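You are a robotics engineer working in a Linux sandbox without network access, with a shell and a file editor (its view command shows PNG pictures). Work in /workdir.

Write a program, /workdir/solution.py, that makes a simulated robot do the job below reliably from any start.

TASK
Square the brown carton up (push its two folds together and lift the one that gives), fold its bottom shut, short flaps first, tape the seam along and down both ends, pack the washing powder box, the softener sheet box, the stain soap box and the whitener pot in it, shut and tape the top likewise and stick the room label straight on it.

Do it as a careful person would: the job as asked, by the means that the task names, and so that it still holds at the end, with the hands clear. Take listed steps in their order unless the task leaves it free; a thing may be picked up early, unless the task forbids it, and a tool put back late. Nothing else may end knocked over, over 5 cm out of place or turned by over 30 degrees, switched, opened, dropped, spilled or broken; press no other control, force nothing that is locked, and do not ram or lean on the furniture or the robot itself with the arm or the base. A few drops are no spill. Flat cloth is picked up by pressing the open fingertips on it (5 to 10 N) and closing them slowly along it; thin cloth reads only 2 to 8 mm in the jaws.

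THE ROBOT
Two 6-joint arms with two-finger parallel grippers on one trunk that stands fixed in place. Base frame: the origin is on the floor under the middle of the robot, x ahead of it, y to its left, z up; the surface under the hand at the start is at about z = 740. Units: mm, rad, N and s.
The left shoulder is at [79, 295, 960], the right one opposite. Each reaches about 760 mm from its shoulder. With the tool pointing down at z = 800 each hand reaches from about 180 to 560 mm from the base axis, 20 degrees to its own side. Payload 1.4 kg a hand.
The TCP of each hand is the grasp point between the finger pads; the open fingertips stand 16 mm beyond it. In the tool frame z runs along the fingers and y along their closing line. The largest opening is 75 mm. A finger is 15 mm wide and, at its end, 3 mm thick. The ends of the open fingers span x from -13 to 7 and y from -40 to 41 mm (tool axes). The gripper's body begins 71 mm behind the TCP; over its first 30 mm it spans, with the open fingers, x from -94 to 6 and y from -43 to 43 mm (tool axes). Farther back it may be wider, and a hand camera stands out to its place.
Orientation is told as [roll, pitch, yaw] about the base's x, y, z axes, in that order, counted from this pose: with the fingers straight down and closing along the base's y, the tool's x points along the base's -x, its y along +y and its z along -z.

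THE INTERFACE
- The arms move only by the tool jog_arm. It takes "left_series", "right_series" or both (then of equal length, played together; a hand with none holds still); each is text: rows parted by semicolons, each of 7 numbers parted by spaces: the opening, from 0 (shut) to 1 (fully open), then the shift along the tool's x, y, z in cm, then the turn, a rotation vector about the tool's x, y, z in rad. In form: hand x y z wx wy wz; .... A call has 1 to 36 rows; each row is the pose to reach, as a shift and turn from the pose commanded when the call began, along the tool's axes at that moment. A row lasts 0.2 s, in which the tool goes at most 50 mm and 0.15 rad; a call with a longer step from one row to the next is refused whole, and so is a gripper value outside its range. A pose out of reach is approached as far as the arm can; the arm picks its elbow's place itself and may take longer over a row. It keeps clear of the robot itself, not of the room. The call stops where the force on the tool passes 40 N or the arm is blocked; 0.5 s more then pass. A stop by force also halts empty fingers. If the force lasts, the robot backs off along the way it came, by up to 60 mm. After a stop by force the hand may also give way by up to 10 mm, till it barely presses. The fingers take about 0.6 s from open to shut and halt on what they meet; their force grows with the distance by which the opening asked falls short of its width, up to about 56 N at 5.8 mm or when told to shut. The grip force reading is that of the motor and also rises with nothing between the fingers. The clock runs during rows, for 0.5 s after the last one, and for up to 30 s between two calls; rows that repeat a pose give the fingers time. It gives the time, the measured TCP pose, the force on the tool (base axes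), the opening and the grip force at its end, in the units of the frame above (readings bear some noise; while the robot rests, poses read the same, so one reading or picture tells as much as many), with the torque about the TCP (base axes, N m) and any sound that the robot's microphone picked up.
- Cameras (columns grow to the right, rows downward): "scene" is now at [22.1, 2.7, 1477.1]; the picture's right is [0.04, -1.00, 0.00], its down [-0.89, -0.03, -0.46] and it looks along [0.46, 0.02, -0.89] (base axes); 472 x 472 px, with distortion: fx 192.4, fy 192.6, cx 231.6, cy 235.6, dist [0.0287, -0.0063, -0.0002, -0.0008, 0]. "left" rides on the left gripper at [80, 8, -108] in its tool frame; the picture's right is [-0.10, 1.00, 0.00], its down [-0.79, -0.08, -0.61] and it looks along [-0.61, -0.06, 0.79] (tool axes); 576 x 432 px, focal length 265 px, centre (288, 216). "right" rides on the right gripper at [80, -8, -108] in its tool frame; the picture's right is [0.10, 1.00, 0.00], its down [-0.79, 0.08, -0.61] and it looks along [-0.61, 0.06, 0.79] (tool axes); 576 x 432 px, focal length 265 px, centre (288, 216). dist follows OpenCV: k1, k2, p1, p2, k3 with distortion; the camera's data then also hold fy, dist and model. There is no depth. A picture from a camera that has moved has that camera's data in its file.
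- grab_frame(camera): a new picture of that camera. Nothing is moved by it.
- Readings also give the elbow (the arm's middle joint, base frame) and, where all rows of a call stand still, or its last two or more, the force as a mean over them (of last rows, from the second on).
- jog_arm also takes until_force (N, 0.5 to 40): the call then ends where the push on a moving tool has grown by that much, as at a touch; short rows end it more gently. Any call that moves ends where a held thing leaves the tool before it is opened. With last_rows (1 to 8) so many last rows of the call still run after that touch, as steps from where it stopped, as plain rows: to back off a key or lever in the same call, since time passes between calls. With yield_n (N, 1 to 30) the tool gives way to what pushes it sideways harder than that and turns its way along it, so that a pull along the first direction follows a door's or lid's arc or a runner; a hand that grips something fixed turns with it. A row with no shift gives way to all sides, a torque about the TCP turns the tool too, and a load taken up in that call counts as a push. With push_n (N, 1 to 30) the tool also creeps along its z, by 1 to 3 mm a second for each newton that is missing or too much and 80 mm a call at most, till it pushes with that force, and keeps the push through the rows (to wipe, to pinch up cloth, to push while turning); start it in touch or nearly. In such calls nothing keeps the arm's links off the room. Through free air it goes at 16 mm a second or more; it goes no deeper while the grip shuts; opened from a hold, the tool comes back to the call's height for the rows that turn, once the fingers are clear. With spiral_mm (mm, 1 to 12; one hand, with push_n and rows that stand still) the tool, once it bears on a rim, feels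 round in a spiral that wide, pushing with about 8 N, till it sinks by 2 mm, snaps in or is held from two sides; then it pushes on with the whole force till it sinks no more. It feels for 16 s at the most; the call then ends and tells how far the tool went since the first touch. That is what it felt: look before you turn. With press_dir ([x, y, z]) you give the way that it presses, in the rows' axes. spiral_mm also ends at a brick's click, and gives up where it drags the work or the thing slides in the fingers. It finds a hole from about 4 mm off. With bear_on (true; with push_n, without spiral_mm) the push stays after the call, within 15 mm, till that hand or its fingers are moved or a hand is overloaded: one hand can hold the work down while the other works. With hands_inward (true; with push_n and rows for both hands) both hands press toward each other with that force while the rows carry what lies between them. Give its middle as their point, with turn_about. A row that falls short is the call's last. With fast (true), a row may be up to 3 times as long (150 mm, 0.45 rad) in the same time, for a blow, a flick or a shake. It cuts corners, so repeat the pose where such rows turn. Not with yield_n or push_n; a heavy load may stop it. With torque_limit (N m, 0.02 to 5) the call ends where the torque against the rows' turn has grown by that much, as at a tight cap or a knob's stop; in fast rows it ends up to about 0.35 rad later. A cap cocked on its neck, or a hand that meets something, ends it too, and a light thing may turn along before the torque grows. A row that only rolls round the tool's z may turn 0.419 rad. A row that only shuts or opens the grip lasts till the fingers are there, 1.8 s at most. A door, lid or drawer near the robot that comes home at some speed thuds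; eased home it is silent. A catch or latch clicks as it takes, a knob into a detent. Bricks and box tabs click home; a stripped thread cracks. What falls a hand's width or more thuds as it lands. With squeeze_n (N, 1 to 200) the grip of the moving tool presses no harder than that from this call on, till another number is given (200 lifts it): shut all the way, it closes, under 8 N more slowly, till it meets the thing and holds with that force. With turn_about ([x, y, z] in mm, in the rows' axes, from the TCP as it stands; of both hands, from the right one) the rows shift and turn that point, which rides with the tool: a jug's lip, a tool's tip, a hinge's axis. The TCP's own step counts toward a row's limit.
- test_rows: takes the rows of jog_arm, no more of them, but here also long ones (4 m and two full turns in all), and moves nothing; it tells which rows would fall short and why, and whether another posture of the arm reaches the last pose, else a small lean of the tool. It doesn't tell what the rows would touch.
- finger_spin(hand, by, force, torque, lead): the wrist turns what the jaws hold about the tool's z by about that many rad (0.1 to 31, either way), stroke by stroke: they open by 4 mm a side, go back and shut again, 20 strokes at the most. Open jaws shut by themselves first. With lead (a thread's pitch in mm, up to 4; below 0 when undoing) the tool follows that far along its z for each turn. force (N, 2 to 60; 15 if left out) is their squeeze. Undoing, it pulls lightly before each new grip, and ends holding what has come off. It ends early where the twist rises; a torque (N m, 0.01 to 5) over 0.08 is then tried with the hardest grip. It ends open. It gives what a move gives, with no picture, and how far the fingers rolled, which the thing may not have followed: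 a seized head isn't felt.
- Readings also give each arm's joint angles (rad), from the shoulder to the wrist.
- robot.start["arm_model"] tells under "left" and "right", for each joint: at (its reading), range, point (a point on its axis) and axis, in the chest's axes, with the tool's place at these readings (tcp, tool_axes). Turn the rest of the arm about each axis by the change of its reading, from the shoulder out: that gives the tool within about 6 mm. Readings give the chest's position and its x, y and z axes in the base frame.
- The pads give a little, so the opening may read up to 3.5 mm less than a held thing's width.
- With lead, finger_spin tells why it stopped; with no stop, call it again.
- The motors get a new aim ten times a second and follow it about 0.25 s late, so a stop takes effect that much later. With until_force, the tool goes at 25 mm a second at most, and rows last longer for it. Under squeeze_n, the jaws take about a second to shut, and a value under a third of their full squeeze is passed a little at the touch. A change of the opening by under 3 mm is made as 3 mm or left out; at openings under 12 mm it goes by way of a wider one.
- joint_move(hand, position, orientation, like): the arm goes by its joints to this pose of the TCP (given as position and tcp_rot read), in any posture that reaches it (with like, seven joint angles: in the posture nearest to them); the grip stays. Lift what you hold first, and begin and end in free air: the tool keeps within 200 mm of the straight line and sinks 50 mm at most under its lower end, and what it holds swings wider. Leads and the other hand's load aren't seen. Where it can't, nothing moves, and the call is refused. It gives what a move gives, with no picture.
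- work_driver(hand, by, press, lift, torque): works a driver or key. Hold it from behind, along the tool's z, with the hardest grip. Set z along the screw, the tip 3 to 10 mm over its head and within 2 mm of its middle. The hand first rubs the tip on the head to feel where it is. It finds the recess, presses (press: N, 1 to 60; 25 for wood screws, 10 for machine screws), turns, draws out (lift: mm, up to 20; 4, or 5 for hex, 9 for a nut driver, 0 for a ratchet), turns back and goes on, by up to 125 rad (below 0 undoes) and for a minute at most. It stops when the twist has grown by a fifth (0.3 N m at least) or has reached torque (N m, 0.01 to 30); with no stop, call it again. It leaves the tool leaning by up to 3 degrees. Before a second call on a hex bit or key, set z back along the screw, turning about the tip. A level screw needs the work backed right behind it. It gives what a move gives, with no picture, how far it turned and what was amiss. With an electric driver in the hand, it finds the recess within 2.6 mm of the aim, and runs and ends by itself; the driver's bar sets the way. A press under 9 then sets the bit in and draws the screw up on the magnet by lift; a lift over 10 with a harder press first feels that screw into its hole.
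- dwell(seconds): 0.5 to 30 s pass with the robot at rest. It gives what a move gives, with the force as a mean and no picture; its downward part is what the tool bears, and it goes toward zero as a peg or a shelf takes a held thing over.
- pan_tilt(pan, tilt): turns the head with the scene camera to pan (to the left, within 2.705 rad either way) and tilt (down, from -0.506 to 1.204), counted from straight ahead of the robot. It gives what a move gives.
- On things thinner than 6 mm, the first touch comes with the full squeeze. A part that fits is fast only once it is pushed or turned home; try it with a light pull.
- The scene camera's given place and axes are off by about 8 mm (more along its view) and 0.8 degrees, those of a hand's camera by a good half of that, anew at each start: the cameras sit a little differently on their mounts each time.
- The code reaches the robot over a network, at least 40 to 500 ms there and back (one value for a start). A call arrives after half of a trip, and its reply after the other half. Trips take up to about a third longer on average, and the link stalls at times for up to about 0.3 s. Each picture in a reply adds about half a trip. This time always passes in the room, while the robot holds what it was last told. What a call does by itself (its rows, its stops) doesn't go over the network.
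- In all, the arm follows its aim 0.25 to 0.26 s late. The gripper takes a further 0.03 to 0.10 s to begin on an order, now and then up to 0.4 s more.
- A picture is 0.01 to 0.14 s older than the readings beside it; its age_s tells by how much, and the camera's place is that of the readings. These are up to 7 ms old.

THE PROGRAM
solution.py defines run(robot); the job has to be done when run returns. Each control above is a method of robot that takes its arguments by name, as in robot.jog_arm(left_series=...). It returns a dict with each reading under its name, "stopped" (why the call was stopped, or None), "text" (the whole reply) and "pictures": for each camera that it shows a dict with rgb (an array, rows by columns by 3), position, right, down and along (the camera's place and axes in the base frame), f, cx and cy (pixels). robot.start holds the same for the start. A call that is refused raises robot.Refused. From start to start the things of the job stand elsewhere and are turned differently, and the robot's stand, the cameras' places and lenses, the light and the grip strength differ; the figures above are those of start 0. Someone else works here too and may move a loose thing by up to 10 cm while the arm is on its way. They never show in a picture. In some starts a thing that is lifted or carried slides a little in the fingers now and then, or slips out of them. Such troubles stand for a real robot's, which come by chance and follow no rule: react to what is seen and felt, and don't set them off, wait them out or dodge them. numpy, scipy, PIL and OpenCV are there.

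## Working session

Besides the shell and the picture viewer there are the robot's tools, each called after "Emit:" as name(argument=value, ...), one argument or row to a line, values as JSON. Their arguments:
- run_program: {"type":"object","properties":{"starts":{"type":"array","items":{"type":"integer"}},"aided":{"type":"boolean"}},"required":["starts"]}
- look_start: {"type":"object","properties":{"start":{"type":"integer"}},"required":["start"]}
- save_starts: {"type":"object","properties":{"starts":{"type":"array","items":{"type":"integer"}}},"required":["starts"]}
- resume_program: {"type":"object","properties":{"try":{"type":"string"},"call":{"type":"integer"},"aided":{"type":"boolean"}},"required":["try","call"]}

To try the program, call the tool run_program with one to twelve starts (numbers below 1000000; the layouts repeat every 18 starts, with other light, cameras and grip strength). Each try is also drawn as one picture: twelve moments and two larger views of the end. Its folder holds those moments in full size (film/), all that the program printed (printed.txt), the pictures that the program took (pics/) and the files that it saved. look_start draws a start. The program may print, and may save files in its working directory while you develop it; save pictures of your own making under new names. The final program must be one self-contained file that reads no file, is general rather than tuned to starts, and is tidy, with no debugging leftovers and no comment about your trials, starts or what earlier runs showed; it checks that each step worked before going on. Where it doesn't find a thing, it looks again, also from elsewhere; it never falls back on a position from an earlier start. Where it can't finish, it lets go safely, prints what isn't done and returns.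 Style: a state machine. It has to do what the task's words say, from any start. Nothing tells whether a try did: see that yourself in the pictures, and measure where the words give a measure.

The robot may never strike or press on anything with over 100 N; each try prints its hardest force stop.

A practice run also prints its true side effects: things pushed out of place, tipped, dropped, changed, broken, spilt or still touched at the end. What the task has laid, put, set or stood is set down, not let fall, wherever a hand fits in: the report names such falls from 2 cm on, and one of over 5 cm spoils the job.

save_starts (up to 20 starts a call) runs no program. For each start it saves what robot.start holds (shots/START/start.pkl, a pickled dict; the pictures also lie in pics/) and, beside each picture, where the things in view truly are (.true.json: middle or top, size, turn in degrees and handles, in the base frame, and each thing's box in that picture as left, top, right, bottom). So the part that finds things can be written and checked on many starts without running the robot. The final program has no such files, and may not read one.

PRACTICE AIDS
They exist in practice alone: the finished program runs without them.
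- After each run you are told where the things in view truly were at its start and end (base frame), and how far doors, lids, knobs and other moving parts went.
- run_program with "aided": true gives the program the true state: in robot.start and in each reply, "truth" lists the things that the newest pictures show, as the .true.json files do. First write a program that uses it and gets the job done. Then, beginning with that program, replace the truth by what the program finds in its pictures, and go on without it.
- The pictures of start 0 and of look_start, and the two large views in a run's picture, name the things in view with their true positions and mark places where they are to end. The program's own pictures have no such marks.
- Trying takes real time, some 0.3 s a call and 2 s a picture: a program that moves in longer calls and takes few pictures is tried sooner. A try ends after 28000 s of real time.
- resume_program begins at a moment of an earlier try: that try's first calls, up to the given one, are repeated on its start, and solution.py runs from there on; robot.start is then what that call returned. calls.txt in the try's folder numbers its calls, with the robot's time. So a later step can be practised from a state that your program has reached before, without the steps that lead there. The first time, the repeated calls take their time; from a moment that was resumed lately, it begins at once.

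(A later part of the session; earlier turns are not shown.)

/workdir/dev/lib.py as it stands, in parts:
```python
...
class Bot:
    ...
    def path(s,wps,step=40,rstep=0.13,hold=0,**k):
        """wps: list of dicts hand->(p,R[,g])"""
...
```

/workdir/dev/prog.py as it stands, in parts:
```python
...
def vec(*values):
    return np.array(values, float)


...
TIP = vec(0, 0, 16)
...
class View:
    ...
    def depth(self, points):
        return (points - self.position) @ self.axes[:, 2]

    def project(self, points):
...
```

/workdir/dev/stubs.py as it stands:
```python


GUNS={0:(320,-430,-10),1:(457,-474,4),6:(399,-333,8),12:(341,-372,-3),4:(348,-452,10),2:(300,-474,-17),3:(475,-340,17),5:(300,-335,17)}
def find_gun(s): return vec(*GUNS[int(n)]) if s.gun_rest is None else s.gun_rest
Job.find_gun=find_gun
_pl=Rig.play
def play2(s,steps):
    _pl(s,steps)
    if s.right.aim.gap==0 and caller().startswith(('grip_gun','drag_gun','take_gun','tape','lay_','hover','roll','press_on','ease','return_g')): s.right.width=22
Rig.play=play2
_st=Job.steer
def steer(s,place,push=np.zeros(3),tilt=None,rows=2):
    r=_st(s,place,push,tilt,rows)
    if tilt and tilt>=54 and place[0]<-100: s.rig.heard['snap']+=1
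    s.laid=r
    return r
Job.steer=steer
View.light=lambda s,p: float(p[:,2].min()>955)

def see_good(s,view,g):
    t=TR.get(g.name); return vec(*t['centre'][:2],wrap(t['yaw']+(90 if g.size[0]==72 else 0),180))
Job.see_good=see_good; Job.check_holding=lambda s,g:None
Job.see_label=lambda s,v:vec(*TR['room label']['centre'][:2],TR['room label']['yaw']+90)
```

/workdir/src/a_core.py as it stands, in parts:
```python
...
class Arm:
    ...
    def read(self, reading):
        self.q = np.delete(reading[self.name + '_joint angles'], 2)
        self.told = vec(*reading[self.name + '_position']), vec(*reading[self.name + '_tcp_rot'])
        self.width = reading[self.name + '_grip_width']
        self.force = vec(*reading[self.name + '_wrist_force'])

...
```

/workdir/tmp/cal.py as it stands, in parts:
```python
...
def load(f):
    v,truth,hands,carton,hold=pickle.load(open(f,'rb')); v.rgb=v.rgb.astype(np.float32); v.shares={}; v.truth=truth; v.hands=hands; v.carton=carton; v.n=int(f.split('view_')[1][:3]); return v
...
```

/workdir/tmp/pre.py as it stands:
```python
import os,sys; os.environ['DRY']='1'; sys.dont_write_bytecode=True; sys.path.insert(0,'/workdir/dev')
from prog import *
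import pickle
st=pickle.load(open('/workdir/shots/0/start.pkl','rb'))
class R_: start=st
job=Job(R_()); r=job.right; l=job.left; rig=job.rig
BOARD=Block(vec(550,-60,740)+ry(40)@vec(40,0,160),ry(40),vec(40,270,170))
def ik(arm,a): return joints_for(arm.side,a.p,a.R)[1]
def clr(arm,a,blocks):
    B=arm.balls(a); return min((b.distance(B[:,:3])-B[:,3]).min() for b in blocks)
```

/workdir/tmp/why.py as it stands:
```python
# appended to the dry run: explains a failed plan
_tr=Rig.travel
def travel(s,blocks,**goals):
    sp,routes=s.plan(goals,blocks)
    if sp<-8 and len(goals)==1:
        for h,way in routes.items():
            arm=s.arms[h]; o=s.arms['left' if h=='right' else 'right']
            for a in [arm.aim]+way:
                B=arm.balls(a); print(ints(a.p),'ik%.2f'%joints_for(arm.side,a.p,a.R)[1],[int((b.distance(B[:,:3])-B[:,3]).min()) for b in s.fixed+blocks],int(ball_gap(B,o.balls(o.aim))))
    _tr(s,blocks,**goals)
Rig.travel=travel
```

```bash
cd /workdir && cat dev/build.py dev/dry2.py; ls dev; cat solution.py
```

```text
"""build.py [final | STOP_AT] [exp]: writes solution.py"""
import sys,glob
src=''.join(open(f).read() for f in sorted(glob.glob('/workdir/src/[a-y]_*.py')))
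args=sys.argv[1:]; exp=open('/workdir/dev/exp.py').read() if 'exp' in args else ''
arg=([a for a in args if a!='exp']+[''])[0]
if arg=='final': out=src+open('/workdir/src/z_run.py').read()
else:
    open('/workdir/dev/prog.py','w').write(src+open('/workdir/dev/harness.py').read().replace('@STOP@',arg)+exp)
    out="import sys\nsys.path.insert(0,'/workdir/dev')\nsys.dont_write_bytecode=True\nimport shutil; shutil.copy('/workdir/dev/prog.py','prog.py')\nfrom prog import run\n"
open('/workdir/solution.py','w').write(out)
"""dry2.py start [first step]: geometric dry run; the arms do as told and things are where they are expected"""
import os,sys,pickle,json,glob; os.environ['DRY']='1'; sys.dont_write_bytecode=True; sys.path.insert(0,'/workdir/dev')
import prog; from prog import *
n=sys.argv[1] if len(sys.argv)>1 else '0'
class Fake:
    class Refused(Exception): pass
    def __init__(s): s.start=pickle.load(open(f'/workdir/shots/{n}/start.pkl','rb')); s.t=0
    def __getattr__(s,c):
        def f(**k):
            s.t+=k.get('seconds',.65)+.2*max(k.get(h+'_series','').count(';')+1 for h in ('left','right')); Dev.clock=s.t
            return dict(text='clock',stopped=None,pictures=s.start['pictures'])
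        return f
_p=Rig.play
def play(s,steps):
    _p(s,steps)
    for a in s.arms.values(): a.q=joints_for(a.side,a.aim.p,a.aim.R)[0]-a.offset+PLAY*a.way; a.width=a.aim.gap or 2.6
Rig.play=play
rb=Fake(); TR={t['name']:t for f in glob.glob(f'/workdir/shots/{n}/pics/*true.json') for t in json.load(open(f))['things']}
def find_flat(s,v):
    if s.spot is not None: return vec(400,-60,0)
    c=TR.get('brown carton',dict(centre=[470,-60,0],yaw=-90)); a=c['yaw']+90; return np.r_[(vec(*c['centre'])-75*rz(a)[:,1])[:2],a]
Job.find_flat=find_flat; Job.map_table=lambda s,v:setattr(s.rig,'fixed',[PLATFORM,MAST,Block(vec(550,-60,740)+ry(40)@vec(40,0,160),ry(40),vec(40,270,170))])
prog.fingertips=lambda v:np.zeros((2,2)); prog.best_overlap=lambda s,c:min(c,key=norm)
if os.path.exists('/workdir/dev/stubs.py'): exec(open('/workdir/dev/stubs.py').read())
if os.environ.get('CK'):
    f=glob.glob('/workdir/runs/'+os.environ['CK']+'*.pkl')[0]; _i=Job.__init__
    def init(s,robot):
        _i(s,robot); name,_,state,rg=pickle.load(open(f,'rb')); rg['robot']=robot; s.rig.__dict__.update(rg); s.__dict__.update(state); s.left,s.right=s.rig.left,s.rig.right
        s.get_ready=getattr(s,name)
    Job.__init__=init
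if os.environ.get("WHY"): exec(open("/workdir/tmp/why.py").read())
os.chdir("/tmp"); run(rb)
__pycache__
build.py
col.py
dry.py
dry2.py
ed.py
exp.py
fit.py
frc.py
gun.py
harness.py
lg.py
lg2.py
lib.py
lib0.py
mont.py
off.py
prog.py
st.py
stubs.py
tl.py
vis.py
import sys
sys.path.insert(0,'/workdir/dev')
sys.dont_write_bytecode=True
import shutil; shutil.copy('/workdir/dev/prog.py','prog.py')
from prog import run
```

```bash
cd /workdir && cat dev/harness.py dev/stubs.py; cat dev/lg2.py dev/ed.py
```

```text
# ================================================================ practice harness
import glob, os, pickle, sys, time, traceback
np.set_printoptions(precision=1, suppress=True, linewidth=220)
DRY = bool(os.environ.get('DRY'))
STOP_AT = os.environ.get('STOP_AT') or '@STOP@'
LOG = None
def log(*a):
    print(*a, file=LOG, flush=True)
class Dev:
    loud = not os.environ.get('FROM')
    n = 0; truth = []; pics = 0; job = None; clock = 0; reply = None; step = ''; data = []
def T(name):
    for t in Dev.truth:
        if t['name'] in (name, 'brown carton ' + name): return t
def carton_text():
    o = []; head = ''
    for t in Dev.truth:
        n = t['name']
        if n.startswith('brown carton ') and 'now' in t:
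            k = ''.join(w[0] if w != 'bottom' else 'B' for w in n.split()[2:]); v = t['now']
            if k == 'bw': k, v = 'lw', 180 - v
            if k == 'rw': k = 'lw'
            if abs(v) > 2.5 and not any(x.startswith(k + '=') for x in o): o.append('%s=%d' % (k, v))
    f, b, l, r = T('brown carton'), T('back wall'), T('left wall'), T('right wall')
    if f and b: head = 'mid(%d,%d,%d)' % tuple((vec(*f['centre']) + vec(*b['centre'])) / 2)
    elif l and r: head = 'mid(%d,%d,%d)' % tuple((vec(*l['centre']) + vec(*r['centre'])) / 2)
    else: head = ' '.join('%s(%d,%d,%d)' % (k, *t['centre']) for k, t in zip('FBLR', (f, b, l, r)) if t)
    if f: head += ' y%d t%d' % (f['yaw'], f['tilt'])
    if Dev.job and 'label' in Dev.step:
        o = ['%s%s y%d t%d %s' % (t['name'][:6], ints(vec(*t['centre'])), t['yaw'], t.get('tilt', 0), ints(t.get('foot_top_z', []))) for t in Dev.truth if t['name'] == 'room label']
    return head + ' ' + ' '.join(sorted(o))
def true_gun(model):
    t = T('red tape gun')
    if not t or 'handles' not in t: return None
    from scipy.optimize import least_squares
    c, h = vec(*t['centre']), vec(*t['handles'][0])
    def f(w):
        R = from_rotvec(w) @ model.R
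        return np.r_[c + R @ vec(-93, -17.5, 0) - h, 2 * (np.degrees(np.arccos(np.clip(R[2, 2], -1, 1))) - t['tilt']), w * 3]
    return Aim(c, from_rotvec(least_squares(f, np.zeros(3)).x) @ model.R)
def ints(v): return str(np.round(v).astype(int).tolist()).replace(' ', '')
def pushed(arm, point):
    places, axes, p, R = chain(arm.side, arm.q + arm.offset); now = Aim(p, R)
    tau = STIFFNESS * (joints_for(arm.side, *arm.sent)[0] - arm.q - arm.friction * arm.way) - (axes * np.cross(now.at(arm.weight_at) - places, arm.weight * UP)).sum(1) / 1000
    J = np.cross(axes, now.at(point) - places) / 1000; w = 1 / (STIFFNESS * arm.friction)
    return np.linalg.lstsq(np.vstack([J * w[:, None], np.eye(3) / 10]), np.r_[tau * w, 0, 0, 0], rcond=None)[0]
def gun_text():
    job = Dev.job; arm = job.right; g = arm.now().carry(job.hold); t = true_gun(g); C = job.carton; a = arm.aim.carry(job.hold)
    loc = lambda p: (p - C.centre) @ C.R - LID * UP
    s = 'G%s b%.0f roll%.0f f%s' % (ints(job.roller_now()), np.degrees(np.arctan2(-g.R[2, 0], g.R[2, 1])), -np.degrees(np.arcsin((t or g).R[2, 2])), ints(pushed(arm, job.hold.at(ROLLER)) @ C.R))
    if t: s += ' true%s' % ints(loc(t.at(ROLLER)))
    return s
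def caller():
    for f in traceback.extract_stack()[::-1]:
        if f.name in vars(Job) and f.name not in ('steer',) and not f.name.startswith('_'): return '%s:%d' % (f.name[:9], f.lineno)
    return 'exp'
_call = Rig.call
def call(self, control, **a):
    r = _call(self, control, **a); Dev.n += 1
    if 'truth' in r: Dev.truth = r['truth']
    if 'left_position' in r: Dev.reply = {k: v for k, v in r.items() if k not in ('pictures', 'truth')}; Dev.clock = r.get('clock', 0)
    extra = [l[:140] for l in r['text'].split('\n') if not l.startswith(('stops so far', 'clock', 'left_', 'right_', 'left joints', 'right joints', 'chest', 'head'))]
    if control == 'jog_arm' and not DRY: Dev.pending = True
    Dev.last = control, [h for h in self.arms if h + '_series' in a], extra
    if control != 'jog_arm' and control != 'grab_frame' and not DRY: log(Dev.n, caller(), control, a.get('camera', ''), carton_text() if control == 'dwell' else '')
    elif extra and not DRY: log('  #', Dev.n, extra)
    return r
Rig.call = call
_play = Rig.play
def play(self, steps):
    if DRY: dry_check(self, steps)
    try: _play(self, steps)
    finally:
        if not DRY:
            for h in steps[0]:
                a = self.arms[h]; Dev.data.append((Dev.n, caller(), h, joints_for(a.side, *a.sent)[0], a.q.copy(), a.way.copy(), a.friction.copy(), a.aim.load.copy(), a.weight, a.force.copy(), len(steps)))
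        if not DRY and not caller().startswith(('calibrate', 'park', 'stand_bac')):
            o = []
            for h in steps[0]:
                arm = self.arms[h]; n, a = arm.now(), arm.aim
                o.append('%s%s e%s r%.0f w%.0f F%.0f' % (h[0], np.round(n.at(TIP)).astype(int).tolist(), np.round(n.at(TIP) - a.at(TIP)).astype(int).tolist(), np.degrees(norm(to_rotvec(n.R @ a.R.T))), arm.width, norm(arm.force)))
            if Dev.job.hold is not None and 'right' in steps[0]: o[-1 if list(steps[0])[-1] == 'right' else 0] = gun_text()
            log(Dev.n, caller(), *[x.replace(', ', ',') for x in o], carton_text())
Rig.play = play
def dry_check(rig, steps):
    job = Dev.job; o = []
    for h in steps[0]:
        arm = rig.arms[h]; m = [joints_for(arm.side, s[h].p, s[h].R)[1] for s in steps]; r = [min((b.distance(B[:, :3]) - B[:, 3]).min() for b in rig.fixed) for B in (arm.balls(s[h]) for s in steps)]
        if min(m) < .06: i = int(np.argmin(m)); o.append('%s ik %.2f@%d/%d %s' % (h[0], min(m), i, len(m), np.round(joints_for(arm.side, steps[i][h].p, steps[i][h].R)[0], 2).tolist()))
        if min(r) < 10:
            a = steps[int(np.argmin(r))][h]; L = arm.link_balls(a)[3:]
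            D = np.array([[b.distance(P).min() for P in arm.hand_parts(a)][:6] + [999] * (not len(arm.carried)) + [(b.distance(L[:, :3]) - L[:, 3]).min()] for b in rig.fixed]); i, j = np.unravel_index(D.argmin(), D.shape)
            o.append('%s room %d %s-%s' % (h[0], min(r), 'ffbwcgl'[j], 'PMB'[i]))
        ghost = copy.copy(arm); ghost.carried = arm.carried[:0]; C = [Aim(*ghost.command(s[h]), s[h].gap) for s in steps]
        r = [(PLATFORM.distance(B[:, :3]) - B[:, 3]).min() for B in map(ghost.balls, C)]
        if min(r) < 14: o.append('%s cmd %d' % (h[0], min(r)))
        if job.carton and os.environ.get('BOX'):
            r = [min((b.distance(B[:, :3]) - B[:, 3]).min() for b in job.carton.panels()[6:]) for B in (arm.balls(s[h]) for s in steps)]
            if min(r) < 10: o.append('%s box %d' % (h[0], min(r)))
    cur = {h: a.aim for h, a in rig.arms.items()}
    aa = min(ball_gap(*(rig.arms[h].balls({**cur, **s}[h]) for h in cur)) for s in steps[::2] + steps[-1:])
    if aa < 55: o.append('arms %d' % aa)
    if o and Dev.loud: print('   ', caller(), '; '.join(o))
_snap = Rig.snap
def snap(self, camera):
    v = _snap(self, camera)
    if not DRY:
        w = copy.copy(v); w.rgb = v.rgb.astype(np.uint8)
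        pickle.dump((w, Dev.truth, {h: a.now() for h, a in self.arms.items()}, Dev.job.carton, Dev.job.hold), open('view_%03d_%s.pkl' % (Dev.n, camera), 'wb'))
    return v
Rig.snap = snap
_plan = Rig.plan
def plan(self, goals, blocks):
    r = _plan(self, goals, blocks)
    if r[0] < 0: (print if DRY else log)('    plan', caller(), list(goals), 'spare %.0f' % r[0])
    return r
Rig.plan = plan
_fit = fit_outlines
def fit_outlines(scene, guess, *a, **k):
    if DRY: return Fit(np.array(guess, float), 100, 100)
    f = _fit(scene, guess, *a, **k); Dev.pics += 1; ims = []
    for view, faces, _ in scene(f.x)[:3]:
        im = cv2.resize(view.rgb[..., ::-1].astype(np.uint8), None, fx=2, fy=2, interpolation=cv2.INTER_CUBIC); P = view.project(np.vstack(faces)) * 2 + .5
        for q in faces: cv2.polylines(im, [np.int32((view.project(q) * 2 + .5) * 8)], True, (0, 255, 0), 1, cv2.LINE_AA, 3)
        c = np.clip((P.min(0) + P.max(0)) / 2, 0, im.shape[1::-1]); r = int(np.clip(np.ptp(P, axis=0).max() / 2 + 40, 110, 500))
        ims.append(cv2.resize(cv2.getRectSubPix(im, (2 * r, 2 * r), tuple(map(float, c))), (400, 400), interpolation=cv2.INTER_AREA))
    cv2.imwrite('fit_%03d_%02d_%s.jpg' % (Dev.n, Dev.pics, caller().split(':')[0]), np.hstack(ims))
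    log('   fit', caller(), f.x[:33], f.matched, '/', f.expected, carton_text()); return f
_see = Job.see_carton
def see_carton(self, *a, **k):
    c, f = _see(self, *a, **k)
    if not DRY: log('   seen', c.centre, 'yaw %.1f corner %.1f' % (heading(c.R[:, 1]) - 90, c.corner), ints(c.upper), goods_text() if self.packed else '')
    return c, f
Job.see_carton = see_carton
def goods_text(): return ' '.join('%s%s%s' % (t['name'][:4], ints(vec(*t['centre'])), 'y%dt%d' % (t['yaw'], t.get('tilt', 0))) for t in Dev.truth if t['name'] in [g.name for g in GOODS])
_sg = Job.see_good
def see_good(self, view, good):
    x = _sg(self, view, good); t = T(good.name); log('   good', good.name[:4], x, t and (t['centre'], t['yaw'])); return x
Job.see_good = see_good
def signature(r): return np.r_[r['clock'], r['left_joint angles'], r['right_joint angles']]
def run(robot):
    global LOG
    LOG = open('log.txt', 'w'); job = Dev.job = Job(robot); name = 'get_ready'; Dev.truth = robot.start.get('truth', [])
    if robot.start.get('clock', 0) > 1:
        sig = signature(robot.start); found = []
        for f in glob.glob('/workdir/runs/*/ck_*.sig'):
            s = np.loadtxt(f); found.append((abs(s - sig)[1:].max() + abs(s - sig)[0] / 100, -os.path.getmtime(f), f))
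        d, _, f = min(found); print('resume', f[14:], round(d, 3))
        name, Dev.n, state, rig = pickle.load(open(f[:-4] + '.pkl', 'rb')); rig['robot'] = robot
        job.rig.__dict__.update(rig); state = {k: v for k, v in state.items() if k in vars(job)}; job.__dict__.update(state); [(a.read(robot.start), a.__dict__.setdefault('extra', np.zeros(3)), a.__dict__.setdefault('work_point', None)) for a in job.rig.arms.values()]; job.left, job.right = job.rig.left, job.rig.right
        if isinstance(job.rig.heard, list): job.rig.heard = Counter(); name = {'tape_seam': 'tape_far_end'}.get(name, name)
    step = getattr(job, {'pack': 'pick_good'}.get(name, name)); t0 = time.time(); marks = []
    while step and step.__name__ != STOP_AT:
        Dev.step = step.__name__; Dev.loud |= step.__name__ == os.environ.get('FROM')
        log('==', Dev.n, step.__name__, 'clock %.0f' % Dev.clock); marks.append('%s@%d' % (step.__name__, Dev.n))
        try: step = job.advance(step) if hasattr(job, 'advance') else step()
        except Trouble as t: print('TROUBLE', Dev.n, step.__name__, t, carton_text()); log('TROUBLE', t); break
        if step and Dev.reply and not DRY:
            f = 'ck_%03d_%s' % (Dev.n, step.__name__); np.savetxt(f + '.sig', signature(Dev.reply))
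            pickle.dump((step.__name__, Dev.n, {k: v for k, v in vars(job).items() if k not in ('rig', 'left', 'right', 'brace')}, {k: v for k, v in vars(job.rig).items() if k != 'robot'}), open(f + '.pkl', 'wb'))
    if not DRY: pickle.dump(Dev.data, open('data.pkl', 'wb'))
    print(' '.join(marks), 'end@%d' % Dev.n, 'clock %.0f real %.0f' % (Dev.clock, time.time() - t0), carton_text())


GUNS={0:(320,-430,-10),1:(457,-474,4),6:(399,-333,8),12:(341,-372,-3),4:(348,-452,10),2:(300,-474,-17),3:(475,-340,17),5:(300,-335,17)}
def find_gun(s): return vec(*GUNS[int(n)]) if s.gun_rest is None else s.gun_rest
Job.find_gun=find_gun
_pl=Rig.play
def play2(s,steps):
    _pl(s,steps)
    if s.right.aim.gap==0 and caller().startswith(('grip_gun','drag_gun','take_gun','tape','lay_','hover','roll','press_on','ease','return_g')): s.right.width=22
Rig.play=play2
_st=Job.steer
def steer(s,place,push=np.zeros(3),tilt=None,rows=2):
    r=_st(s,place,push,tilt,rows)
    if tilt and tilt>=54 and place[0]<-100: s.rig.heard['snap']+=1
    s.laid=r
    return r
Job.steer=steer
View.light=lambda s,p: float(p[:,2].min()>955)

def see_good(s,view,g):
    t=TR.get(g.name); return vec(*t['centre'][:2],wrap(t['yaw']+(90 if g.size[0]==72 else 0),180))
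Job.see_good=see_good; Job.check_holding=lambda s,g:None
Job.see_label=lambda s,v:vec(*TR['room label']['centre'][:2],TR['room label']['yaw']+90)
"""lg2.py RUN FROM TO: log lines by call number, without flap angles unless F=1"""
import sys,re,glob,os
f=glob.glob('/workdir/runs/*%s/log.txt'%sys.argv[1])[-1]; a,b=int(sys.argv[2]),int(sys.argv[3]); n=0
for l in open(f).read().split('\n'):
    m=re.match(r'(?:== |  # )?(\d+)',l)
    if m: n=int(m.group(1))
    if not a<=n<=b or "['taken']" in l: continue
    keep=os.environ.get('F','')
    l=re.sub(r' (\w[Bt]f|lw)=-?\d+',lambda m:m.group(0) if m.group(1) in keep.split(',') else '',l)
    l=re.sub(r' t(89|90|91)\b','',l)
    if l.startswith('  #'): l='     '+l.split('[',1)[1].replace("'",'')[:-1]
    print(re.sub(r' r\d+ ',' ',re.sub(r'^(\d+) \w+:\d+',r'\1',l)).replace('mid','')[:200])
def sub(f,*pairs):
    f='/workdir/src/'+f; s=open(f).read()
    for a,b in pairs:
        assert s.count(a)==1,(f,s.count(a),a)
        s=s.replace(a,b)
    open(f,'w').write(s)
def cut(f,a,b,new):
    f='/workdir/src/'+f; s=open(f).read(); i=s.index(a); j=s.index(b,i) if b else len(s)
    open(f,'w').write(s[:i]+new+s[j:])
```

```bash
cd /workdir && python - <<'E'
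s=open('dev/harness.py').read()
s=s.replace("a.__dict__.setdefault('work_point', None))","setattr(a, 'work_point', TIP if a.__dict__.get('work_point') is None else a.work_point))")
s=s.replace("if k not in ('rig', 'left', 'right', 'brace')}","if k not in ('rig', 'left', 'right', 'brace', 'sightings')} | {'sightings': job.sightings if len(job.sightings) < 2 else [0, 0]}")
open('dev/harness.py','w').write(s)
s=open('dev/stubs.py').read()
s=s.replace("if s.gun_rest is None else s.gun_rest","if s.gun_home is None else s.gun_rest")
open('dev/stubs.py','w').write(s)
E
python dev/build.py && for s in 0 2; do echo "--- $s"; python dev/dry2.py $s 2>&1 | tail -60; done
```

```text
--- 0
    grip_gun:1505 r cmd 11
    grip_gun:1506 r cmd 11
    drag_gun:1525 r cmd 13
    plan take_uppe:1322 ['right'] spare -2
    take_uppe:1323 arms 46
    fold_long:1461 arms 42
    fold_long:1461 arms 30
    fold_long:1461 arms 26
    leave_lon:1467 arms 53
    tape_seam:1727 arms 47
    bend_near:1829 l ik -0.03@15/17 [0.74, 0.69, 0.97, 1.56, 1.41, -1.09]
    work_agai:1407 arms 53
    work_agai:1407 arms 41
    work_agai:1407 arms 37
    leave_lon:1467 arms 53
    hover:1644 r room 5 g-B
    hover:1644 r room 8 g-B
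    drag_gun:1525 r cmd 10
    drag_gun:1526 r cmd 10
    let_go_of:1515 r cmd 10
    stick_lab:2078 arms 50
    stick_lab:2079 arms 45
    stick_lab:2080 arms 51
get_ready@0 survey@6 calibrate@8 survey@34 place_flat@36 calibrate@45 survey@78 slide_gun_aside@80 survey@90 place_flat@92 open_carton@92 stand_up@118 square_up@125 fold_short_flaps@135 fold_long_flaps@170 take_gun@183 tape_far_end@191 tape_seam@210 tape_near_end@236 lay_gun_down@253 tip_over@259 turn_upright@280 bend_near_flap_out@287 pick_good@304 stow_good@314 pick_good@326 stow_good@333 pick_good@345 stow_good@352 pick_good@364 stow_good@371 shut_top@383 fold_short_top_flaps@391 fold_long_top_flaps@427 take_gun@458 tape_far_end@466 tape_seam@483 tape_near_end@508 lay_gun_down@525 return_gun@531 take_label@541 stick_label@553 press_label@571 end@592 clock 1149 real 13  
--- 2
    grip_gun:1505 r room 9 c-P; r cmd 9
    grip_gun:1506 r room 9 c-P; r cmd 9
    plan take_uppe:1322 ['right'] spare -2
    take_uppe:1323 arms 46
    fold_long:1461 arms 42
    fold_long:1461 arms 30
    fold_long:1461 arms 26
    leave_lon:1467 arms 53
    tape_seam:1727 arms 47
    bend_near:1829 l ik -0.03@15/17 [0.74, 0.69, 0.97, 1.56, 1.41, -1.09]
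    work_agai:1407 arms 53
    work_agai:1407 arms 41
    work_agai:1407 arms 37
    leave_lon:1467 arms 53
    hover:1644 r room 5 g-B
    hover:1644 r room 8 g-B
    drag_gun:1525 r room 9 c-P; r cmd 3
    drag_gun:1526 r room 9 c-P; r cmd 3
    let_go_of:1515 r room 9 c-P; r cmd 3
    stick_lab:2078 arms 50
    stick_lab:2079 arms 45
    stick_lab:2080 arms 51
get_ready@0 survey@5 calibrate@7 survey@32 place_flat@34 calibrate@43 survey@76 slide_gun_aside@78 survey@88 place_flat@90 open_carton@90 stand_up@116 square_up@123 fold_short_flaps@133 fold_long_flaps@168 take_gun@181 tape_far_end@189 tape_seam@208 tape_near_end@234 lay_gun_down@251 tip_over@257 turn_upright@278 bend_near_flap_out@285 pick_good@302 stow_good@312 pick_good@324 stow_good@331 pick_good@343 stow_good@350 pick_good@362 stow_good@369 shut_top@381 fold_short_top_flaps@389 fold_long_top_flaps@425 take_gun@456 tape_far_end@464 tape_seam@481 tape_near_end@506 lay_gun_down@523 return_gun@529 take_label@539 stick_label@551 press_label@569 end@590 clock 1160 real 13  
```

```bash
cd /workdir && ls shots/0/pics start0/pics; python - <<'E'
import json
for f in ['shots/0/pics/000_scene.true.json']:
    d=json.load(open(f))
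    for t in d['things']:
        if 'carton' in t['name'] and t['name']!='brown carton': continue
        print(json.dumps(t)[:400])
    print({k:v for k,v in d.items() if k!='things'})
E
ls runs/121_start29 | head -30; ls runs/121_start29/film; cat runs/121_start29/printed.txt
```

```text
shots/0/pics:
000_left.json
000_left.png
000_left.true.json
000_right.json
000_right.png
000_right.true.json
000_scene.json
000_scene.png
000_scene.true.json

start0/pics:
000_left.json
000_left.png
000_right.json
000_right.png
000_scene.json
000_scene.png
{"name": "brown carton", "centre": [308.0, -19.0, 742.0], "size": [220.0, 96.0, 4.0], "yaw": -90.0, "tilt": 0, "foot_top_z": [740.0, 743.0]}
{"name": "washing powder box", "centre": [401.0, 391.0, 760.0], "size": [100.0, 52.0, 32.0], "yaw": 145.0, "tilt": 0, "foot_top_z": [744.0, 776.0], "box": [128, 219, 158, 244]}
{"name": "softener sheet box", "centre": [352.0, 321.0, 757.0], "size": [95.0, 50.0, 26.0], "yaw": 145.0, "tilt": 0, "foot_top_z": [744.0, 770.0], "box": [144, 229, 171, 254]}
{"name": "stain soap box", "centre": [335.0, 222.0, 757.0], "size": [46.0, 72.0, 26.0], "yaw": 145.0, "tilt": 0, "foot_top_z": [744.0, 770.0], "box": [170, 236, 192, 256]}
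{"name": "whitener pot", "centre": [264.0, 271.0, 764.0], "size": [51.0, 51.0, 40.0], "yaw": 145.0, "tilt": 0, "foot_top_z": [744.0, 784.0], "box": [157, 253, 172, 269]}
{"name": "room label", "centre": [550.0, -365.0, 815.0], "size": [76.0, 114.0, 0.0], "yaw": -108.0, "tilt": 0, "foot_top_z": [814.0, 816.0]}
{"name": "goods tray", "centre": [350.0, 319.0, 746.0], "size": [190.0, 270.0, 12.0], "yaw": 145.0, "tilt": 0, "foot_top_z": [740.0, 752.0], "box": [120, 211, 197, 279]}
{'time_s': 0.0}
calls.txt
ck_006_calibrate.pkl
ck_006_calibrate.sig
ck_037_place_flat.pkl
ck_037_place_flat.sig
ck_053_open_carton.pkl
ck_053_open_carton.sig
ck_077_stand_up.pkl
ck_077_stand_up.sig
ck_084_square_up.pkl
ck_084_square_up.sig
ck_094_fold_short_flaps.pkl
ck_094_fold_short_flaps.sig
ck_140_fold_long_flaps.pkl
ck_140_fold_long_flaps.sig
ck_155_take_gun.pkl
ck_155_take_gun.sig
ck_178_tape_far_end.pkl
ck_178_tape_far_end.sig
ck_199_tape_seam.pkl
ck_199_tape_seam.sig
ck_226_tape_near_end.pkl
ck_226_tape_near_end.sig
ck_245_lay_gun_down.pkl
ck_245_lay_gun_down.sig
ck_251_tip_over.pkl
ck_251_tip_over.sig
ck_273_turn_upright.pkl
ck_273_turn_upright.sig
ck_280_bend_near_flap_out.pkl
00_0s.png
01_84s.png
02_129s.png
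03_234s.png
04_414s.png
05_561s.png
06_639s.png
07_746s.png
08_936s.png
09_1121s.png
10_1197s.png
11_1230s.png
pick_good: the softener sheet box is not in the hand
get_ready@0 calibrate@6 place_flat@37 open_carton@53 stand_up@77 square_up@84 fold_short_flaps@94 fold_long_flaps@140 take_gun@155 tape_far_end@178 tape_seam@199 tape_near_end@226 lay_gun_down@245 tip_over@251 turn_upright@273 bend_near_flap_out@280 pick_good@298 stow_good@308 pick_good@320 pick_again@328 pick_good@330 stow_good@339 pick_good@352 stow_good@360 pick_good@373 stow_good@380 shut_top@392 fold_short_top_flaps@401 fold_long_top_flaps@447 take_gun@480 tape_far_end@491 tape_seam@512 tape_near_end@541 lay_gun_down@559 return_gun@565 take_label@579 stick_label@592 press_label@611 end@633 clock 1229 real 1659 F(421,63,790) y-14 t90 room l[413,15,840] y-103 t0 [839,840]
```

View /workdir/runs/121_start29/film/11_1230s.png

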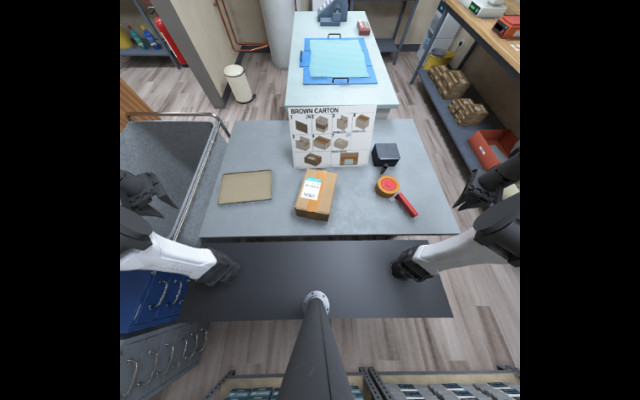

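```bash
cd /workdir && ls runs/121_start29/*.png runs/121_start29/*.jpg | grep -v fit_ ; ls runs/121_start29/pics | head -50; ls tmp | head -100
```

```text
runs/121_start29/film.png
000_left.json
000_left.png
000_right.json
000_right.png
000_scene.json
000_scene.png
007_scene.json
007_scene.png
010_left.json
010_left.png
012_left.json
012_left.png
015_left.json
015_left.png
017_left.json
017_left.png
020_left.json
020_left.png
022_left.json
022_left.png
025_left.json
025_left.png
030_right.json
030_right.png
032_right.json
032_right.png
035_right.json
035_right.png
038_right.json
038_right.png
040_right.json
040_right.png
044_right.json
044_right.png
046_right.json
046_right.png
049_scene.json
049_scene.png
059_scene.json
059_scene.png
069_scene.json
069_scene.png
098_scene.json
098_scene.png
108_scene.json
108_scene.png
118_scene.json
118_scene.png
169_scene.json
169_scene.png
a.png
b.png
bd.py
c.png
c_12_009_left.png
c_12_011_left.png
c_12_013_left.png
c_12_015_left.png
c_12_017_left.png
c_12_019_left.png
c_12_022_left.png
c_12_024_left.png
c_12_026_left.png
c_12_028_left.png
c_12_030_left.png
c_12_032_left.png
c_12_035_left.png
c_12_037_left.png
c_12_039_left.png
c_12_041_left.png
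c_12_043_left.png
c_12_045_left.png
c_12_049_right.png
c_12_051_right.png
c_12_053_right.png
c_12_055_right.png
c_12_057_right.png
c_12_059_right.png
c_12_062_right.png
c_12_064_right.png
c_12_066_right.png
c_12_068_right.png
c_12_070_right.png
c_12_072_right.png
c_12_075_right.png
c_12_077_right.png
c_12_079_right.png
c_12_081_right.png
c_12_083_right.png
c_12_085_right.png
c_15_009_left.png
c_15_011_left.png
c_15_013_left.png
c_15_015_left.png
c_15_017_left.png
c_15_019_left.png
c_15_022_left.png
c_15_024_left.png
c_15_026_left.png
c_15_028_left.png
c_15_030_left.png
c_15_032_left.png
c_15_035_left.png
c_15_037_left.png
c_15_039_left.png
c_15_041_left.png
c_15_043_left.png
c_15_045_left.png
c_15_049_right.png
c_15_051_right.png
c_15_053_right.png
c_15_055_right.png
c_15_057_right.png
c_15_059_right.png
c_15_062_right.png
c_15_064_right.png
c_15_066_right.png
c_15_068_right.png
c_15_070_right.png
c_15_072_right.png
c_15_075_right.png
c_15_077_right.png
c_15_079_right.png
c_15_081_right.png
c_15_083_right.png
c_15_085_right.png
c_4_009_left.png
c_4_011_left.png
c_4_013_left.png
c_4_015_left.png
c_4_017_left.png
c_4_019_left.png
c_4_022_left.png
c_4_024_left.png
c_4_026_left.png
c_4_028_left.png
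c_4_030_left.png
c_4_032_left.png
c_4_035_left.png
c_4_037_left.png
c_4_039_left.png
c_4_041_left.png
c_4_043_left.png
c_4_045_left.png
c_4_049_right.png
c_4_051_right.png
c_4_053_right.png
c_4_055_right.png
c_4_057_right.png
c_4_059_right.png
```

```bash
cd /workdir && cat tmp/bd.py | head -30; cat tmp/cal.py | head -40; cat > tmp/bd2.py <<'E'
import os,sys,glob,pickle; os.environ['DRY']='1'; sys.dont_write_bytecode=True; sys.path.insert(0,'/workdir/dev')
import prog; from prog import *
res=[]
for f in glob.glob('/workdir/runs/121_start29/view_*t.pkl')+glob.glob('/workdir/runs/121_start25/view_*t.pkl')+glob.glob('/workdir/runs/121_start30/view_*t.pkl'):
    v=pickle.load(open(f,'rb'))[0]
    p=vec(600,-150,790); px=v.project(p)[0]; d=v.depth(p[None])[0]
    if 80<px[0]<500 and 60<px[1]<380 and d>50: res.append((d,f,px))
for r in sorted(res,key=lambda r:r[0])[:8]: print(r)
E
python tmp/bd2.py
```

```text
exec(open('/workdir/tmp/pre.py').read())
import glob,json
for s in (1,4,9,16):
    f=sorted(glob.glob(f'/workdir/runs/116_start{s}/ck_*'+'.pkl'))[-1]; name,_,state,rg=pickle.load(open(f,'rb'))
    b=rg['fixed'][2]; print(s,b.centre-ry(40)@vec(40,0,160), state['carton'].centre, state['carton'].yaw)
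for n in range(18):
    fs=glob.glob(f'/workdir/shots/{n}/pics/*true.json')
    TR={t['name']:t for f in fs for t in json.load(open(f))['things']}
    if n==0: print(list(TR))
    for k,t in TR.items():
        if 'leaflet' in k or 'board' in k or 'sheet' in k and 'box' not in k: print(n,{a:b for a,b in t.items() if a!='box'})
import sys,pickle,os,glob,re; sys.path.insert(0,'/workdir/dev'); os.chdir('/tmp'); sys.dont_write_bytecode=True
import prog; from prog import *
prog.LOG=open('/dev/null','w')
def load(f):
    v,truth,hands,carton,hold=pickle.load(open(f,'rb')); v.rgb=v.rgb.astype(np.float32); v.shares={}; v.truth=truth; v.hands=hands; v.carton=carton; v.n=int(f.split('view_')[1][:3]); return v
def state(r,step):
    f=sorted(glob.glob('/workdir/runs/%s/ck_*_%s.pkl'%(r,step)))[0]; name,n,st,rg=pickle.load(open(f,'rb')); return n,st,rg
def views(r,cam,a,b): return [load(f) for f in sorted(glob.glob('/workdir/runs/%s/view_*_%s.pkl'%(r,cam))) if a<=int(f.split('view_')[1][:3])<=b]
def draw(view,faces,col=(0,255,0)):
    im=np.ascontiguousarray(view.rgb[...,::-1].astype(np.uint8))
    for q in faces: cv2.polylines(im,[np.int32(view.project(q)*8)],True,col,1,cv2.LINE_AA,3)
    return im
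(np.float64(282.8278847565444), '/workdir/runs/121_start29/view_023_right.pkl', array([177.9, 273.2]))
(np.float64(288.29359706140696), '/workdir/runs/121_start25/view_037_right.pkl', array([150.1, 211.5]))
(np.float64(317.1077177475155), '/workdir/runs/121_start29/view_035_right.pkl', array([112.7, 123.3]))
(np.float64(319.23455051243974), '/workdir/runs/121_start25/view_158_right.pkl', array([497. , 377.4]))
(np.float64(321.440712174562), '/workdir/runs/121_start30/view_023_right.pkl', array([ 80.6, 214.4]))
(np.float64(331.509331525615), '/workdir/runs/121_start29/view_025_right.pkl', array([127.7, 186.8]))
(np.float64(343.2853609707896), '/workdir/runs/121_start25/view_031_right.pkl', array([154.1,  85.8]))
(np.float64(352.500616368758), '/workdir/runs/121_start25/view_014_left.pkl', array([428.4, 134.7]))
```

```bash
cd /workdir && cat >> tmp/bd2.py <<'E'
ims=[]
for r in sorted(res,key=lambda r:r[0])[:3]:
    v=pickle.load(open(r[1],'rb'))[0]; c=r[2]
    ims.append(cv2.resize(cv2.getRectSubPix(np.ascontiguousarray(v.rgb[...,::-1].astype(np.uint8)),(240,240),tuple(map(float,c))),(600,600),interpolation=cv2.INTER_CUBIC))
cv2.imwrite('/workdir/tmp/a.png',np.hstack(ims))
E
python tmp/bd2.py >/dev/null
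```

```text
(no output)
```

View /workdir/tmp/a.png

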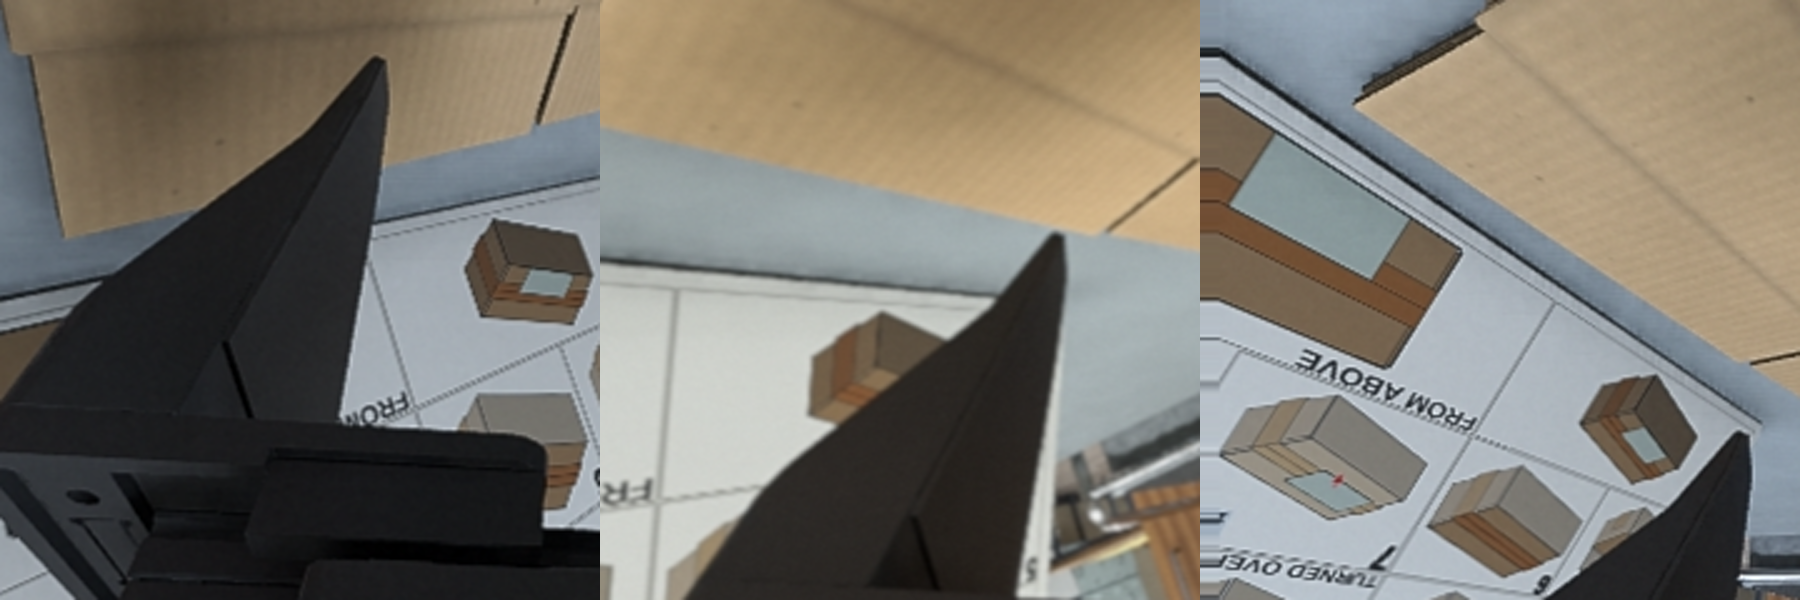

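```bash
cd /workdir && grep -h "seen" runs/121_*/log.txt | head -0; for d in runs/121_*; do echo -n "$d: "; awk '/^== .*square_up/{f=1} /^== .*fold_long_flaps/{f=0} f&&/seen/{printf "%s | ", $0} f&&/fit/{printf "%s ", $NF}' $d/log.txt | sed 's/  */ /g; s/seen//g; s/\[0,0,0,0\]//g' | cut -c1-260; echo; done
```

```text
runs/121_start18: lw=66  [375.4 -25.8 898. ] yaw 2.1 corner 67.5  | lw=87  [386.8 -33.5 863. ] yaw -0.3 corner 88.3  | rBf=91  [391.8 -41.5 863. ] yaw 0.3 corner 89.0 [90,90,0,0] | 

runs/121_start20: lw=58  [381.5 -35.3 898. ] yaw -5.1 corner 53.5  | lw=87  [389.8 -39.5 863. ] yaw 0.4 corner 87.8  | rBf=95  [389.5 -44.9 863. ] yaw -2.5 corner 90.2 [90,90,0,0] | 

runs/121_start21: 
runs/121_start23: lw=58  [392.3 -32.7 898. ] yaw -5.5 corner 54.2  | lw=86  [412.9 -38.9 863. ] yaw -0.2 corner 86.2  | rBf=92  [404.1 -31.1 863. ] yaw -5.3 corner 90.5 [90,90,0,0] | 

runs/121_start24: 
runs/121_start25: lw=63  [377.1 -28.3 898. ] yaw -4.9 corner 60.4  | lw=87  [389.2 -38.8 863. ] yaw -1.4 corner 88.8  | rBf=94  [390. -41.7 863. ] yaw -6.0 corner 87.5 [90,90,0,0] | 

runs/121_start26: lw=66  [379.2 -20.9 898. ] yaw 0.5 corner 67.7  | lw=87  [388.1 -38.9 863. ] yaw -1.4 corner 88.4  | rBf=90  [389.3 -46. 863. ] yaw 0.3 corner 91.3 [90,90,0,0] | 

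runs/121_start28: lw=64  [403.8 -23.2 898. ] yaw -7.8 corner 60.0  | 

runs/121_start29: lw=66  [365.2 -19.7 898. ] yaw -0.3 corner 68.0  | lw=88  [393.8 -36.6 863. ] yaw -1.3 corner 88.3  | rBf=94  [392.4 -35.1 863. ] yaw 4.3 corner 88.3 [90,90,0,0] | 

runs/121_start30: lw=64  [381.4 -31.1 898. ] yaw 0.1 corner 66.7  | lw=87  [389.7 -34.5 863. ] yaw 0.1 corner 89.9  | rBf=93  [391.6 -37.2 863. ] yaw 0.4 corner 91.4 [90,90,0,0] | 

runs/121_start31: lw=60  [381.6 -32.5 898. ] yaw -4.2 corner 56.6  | lw=87  [390.8 -38.4 863. ] yaw 0.8 corner 88.2  | rBf=91  [391.3 -38.3 863. ] yaw 1.5 corner 87.9 [90,90,0,0] | 

runs/121_start32: lw=63  [375.5 -22.1 898. ] yaw -4.8 corner 61.0  | lw=88  [387.8 -43.5 863. ] yaw -0.1 corner 90.1  | rBf=90  [395.2 -44.4 863. ] yaw 0.5 corner 89.3 [90,90,0,0] | 
```

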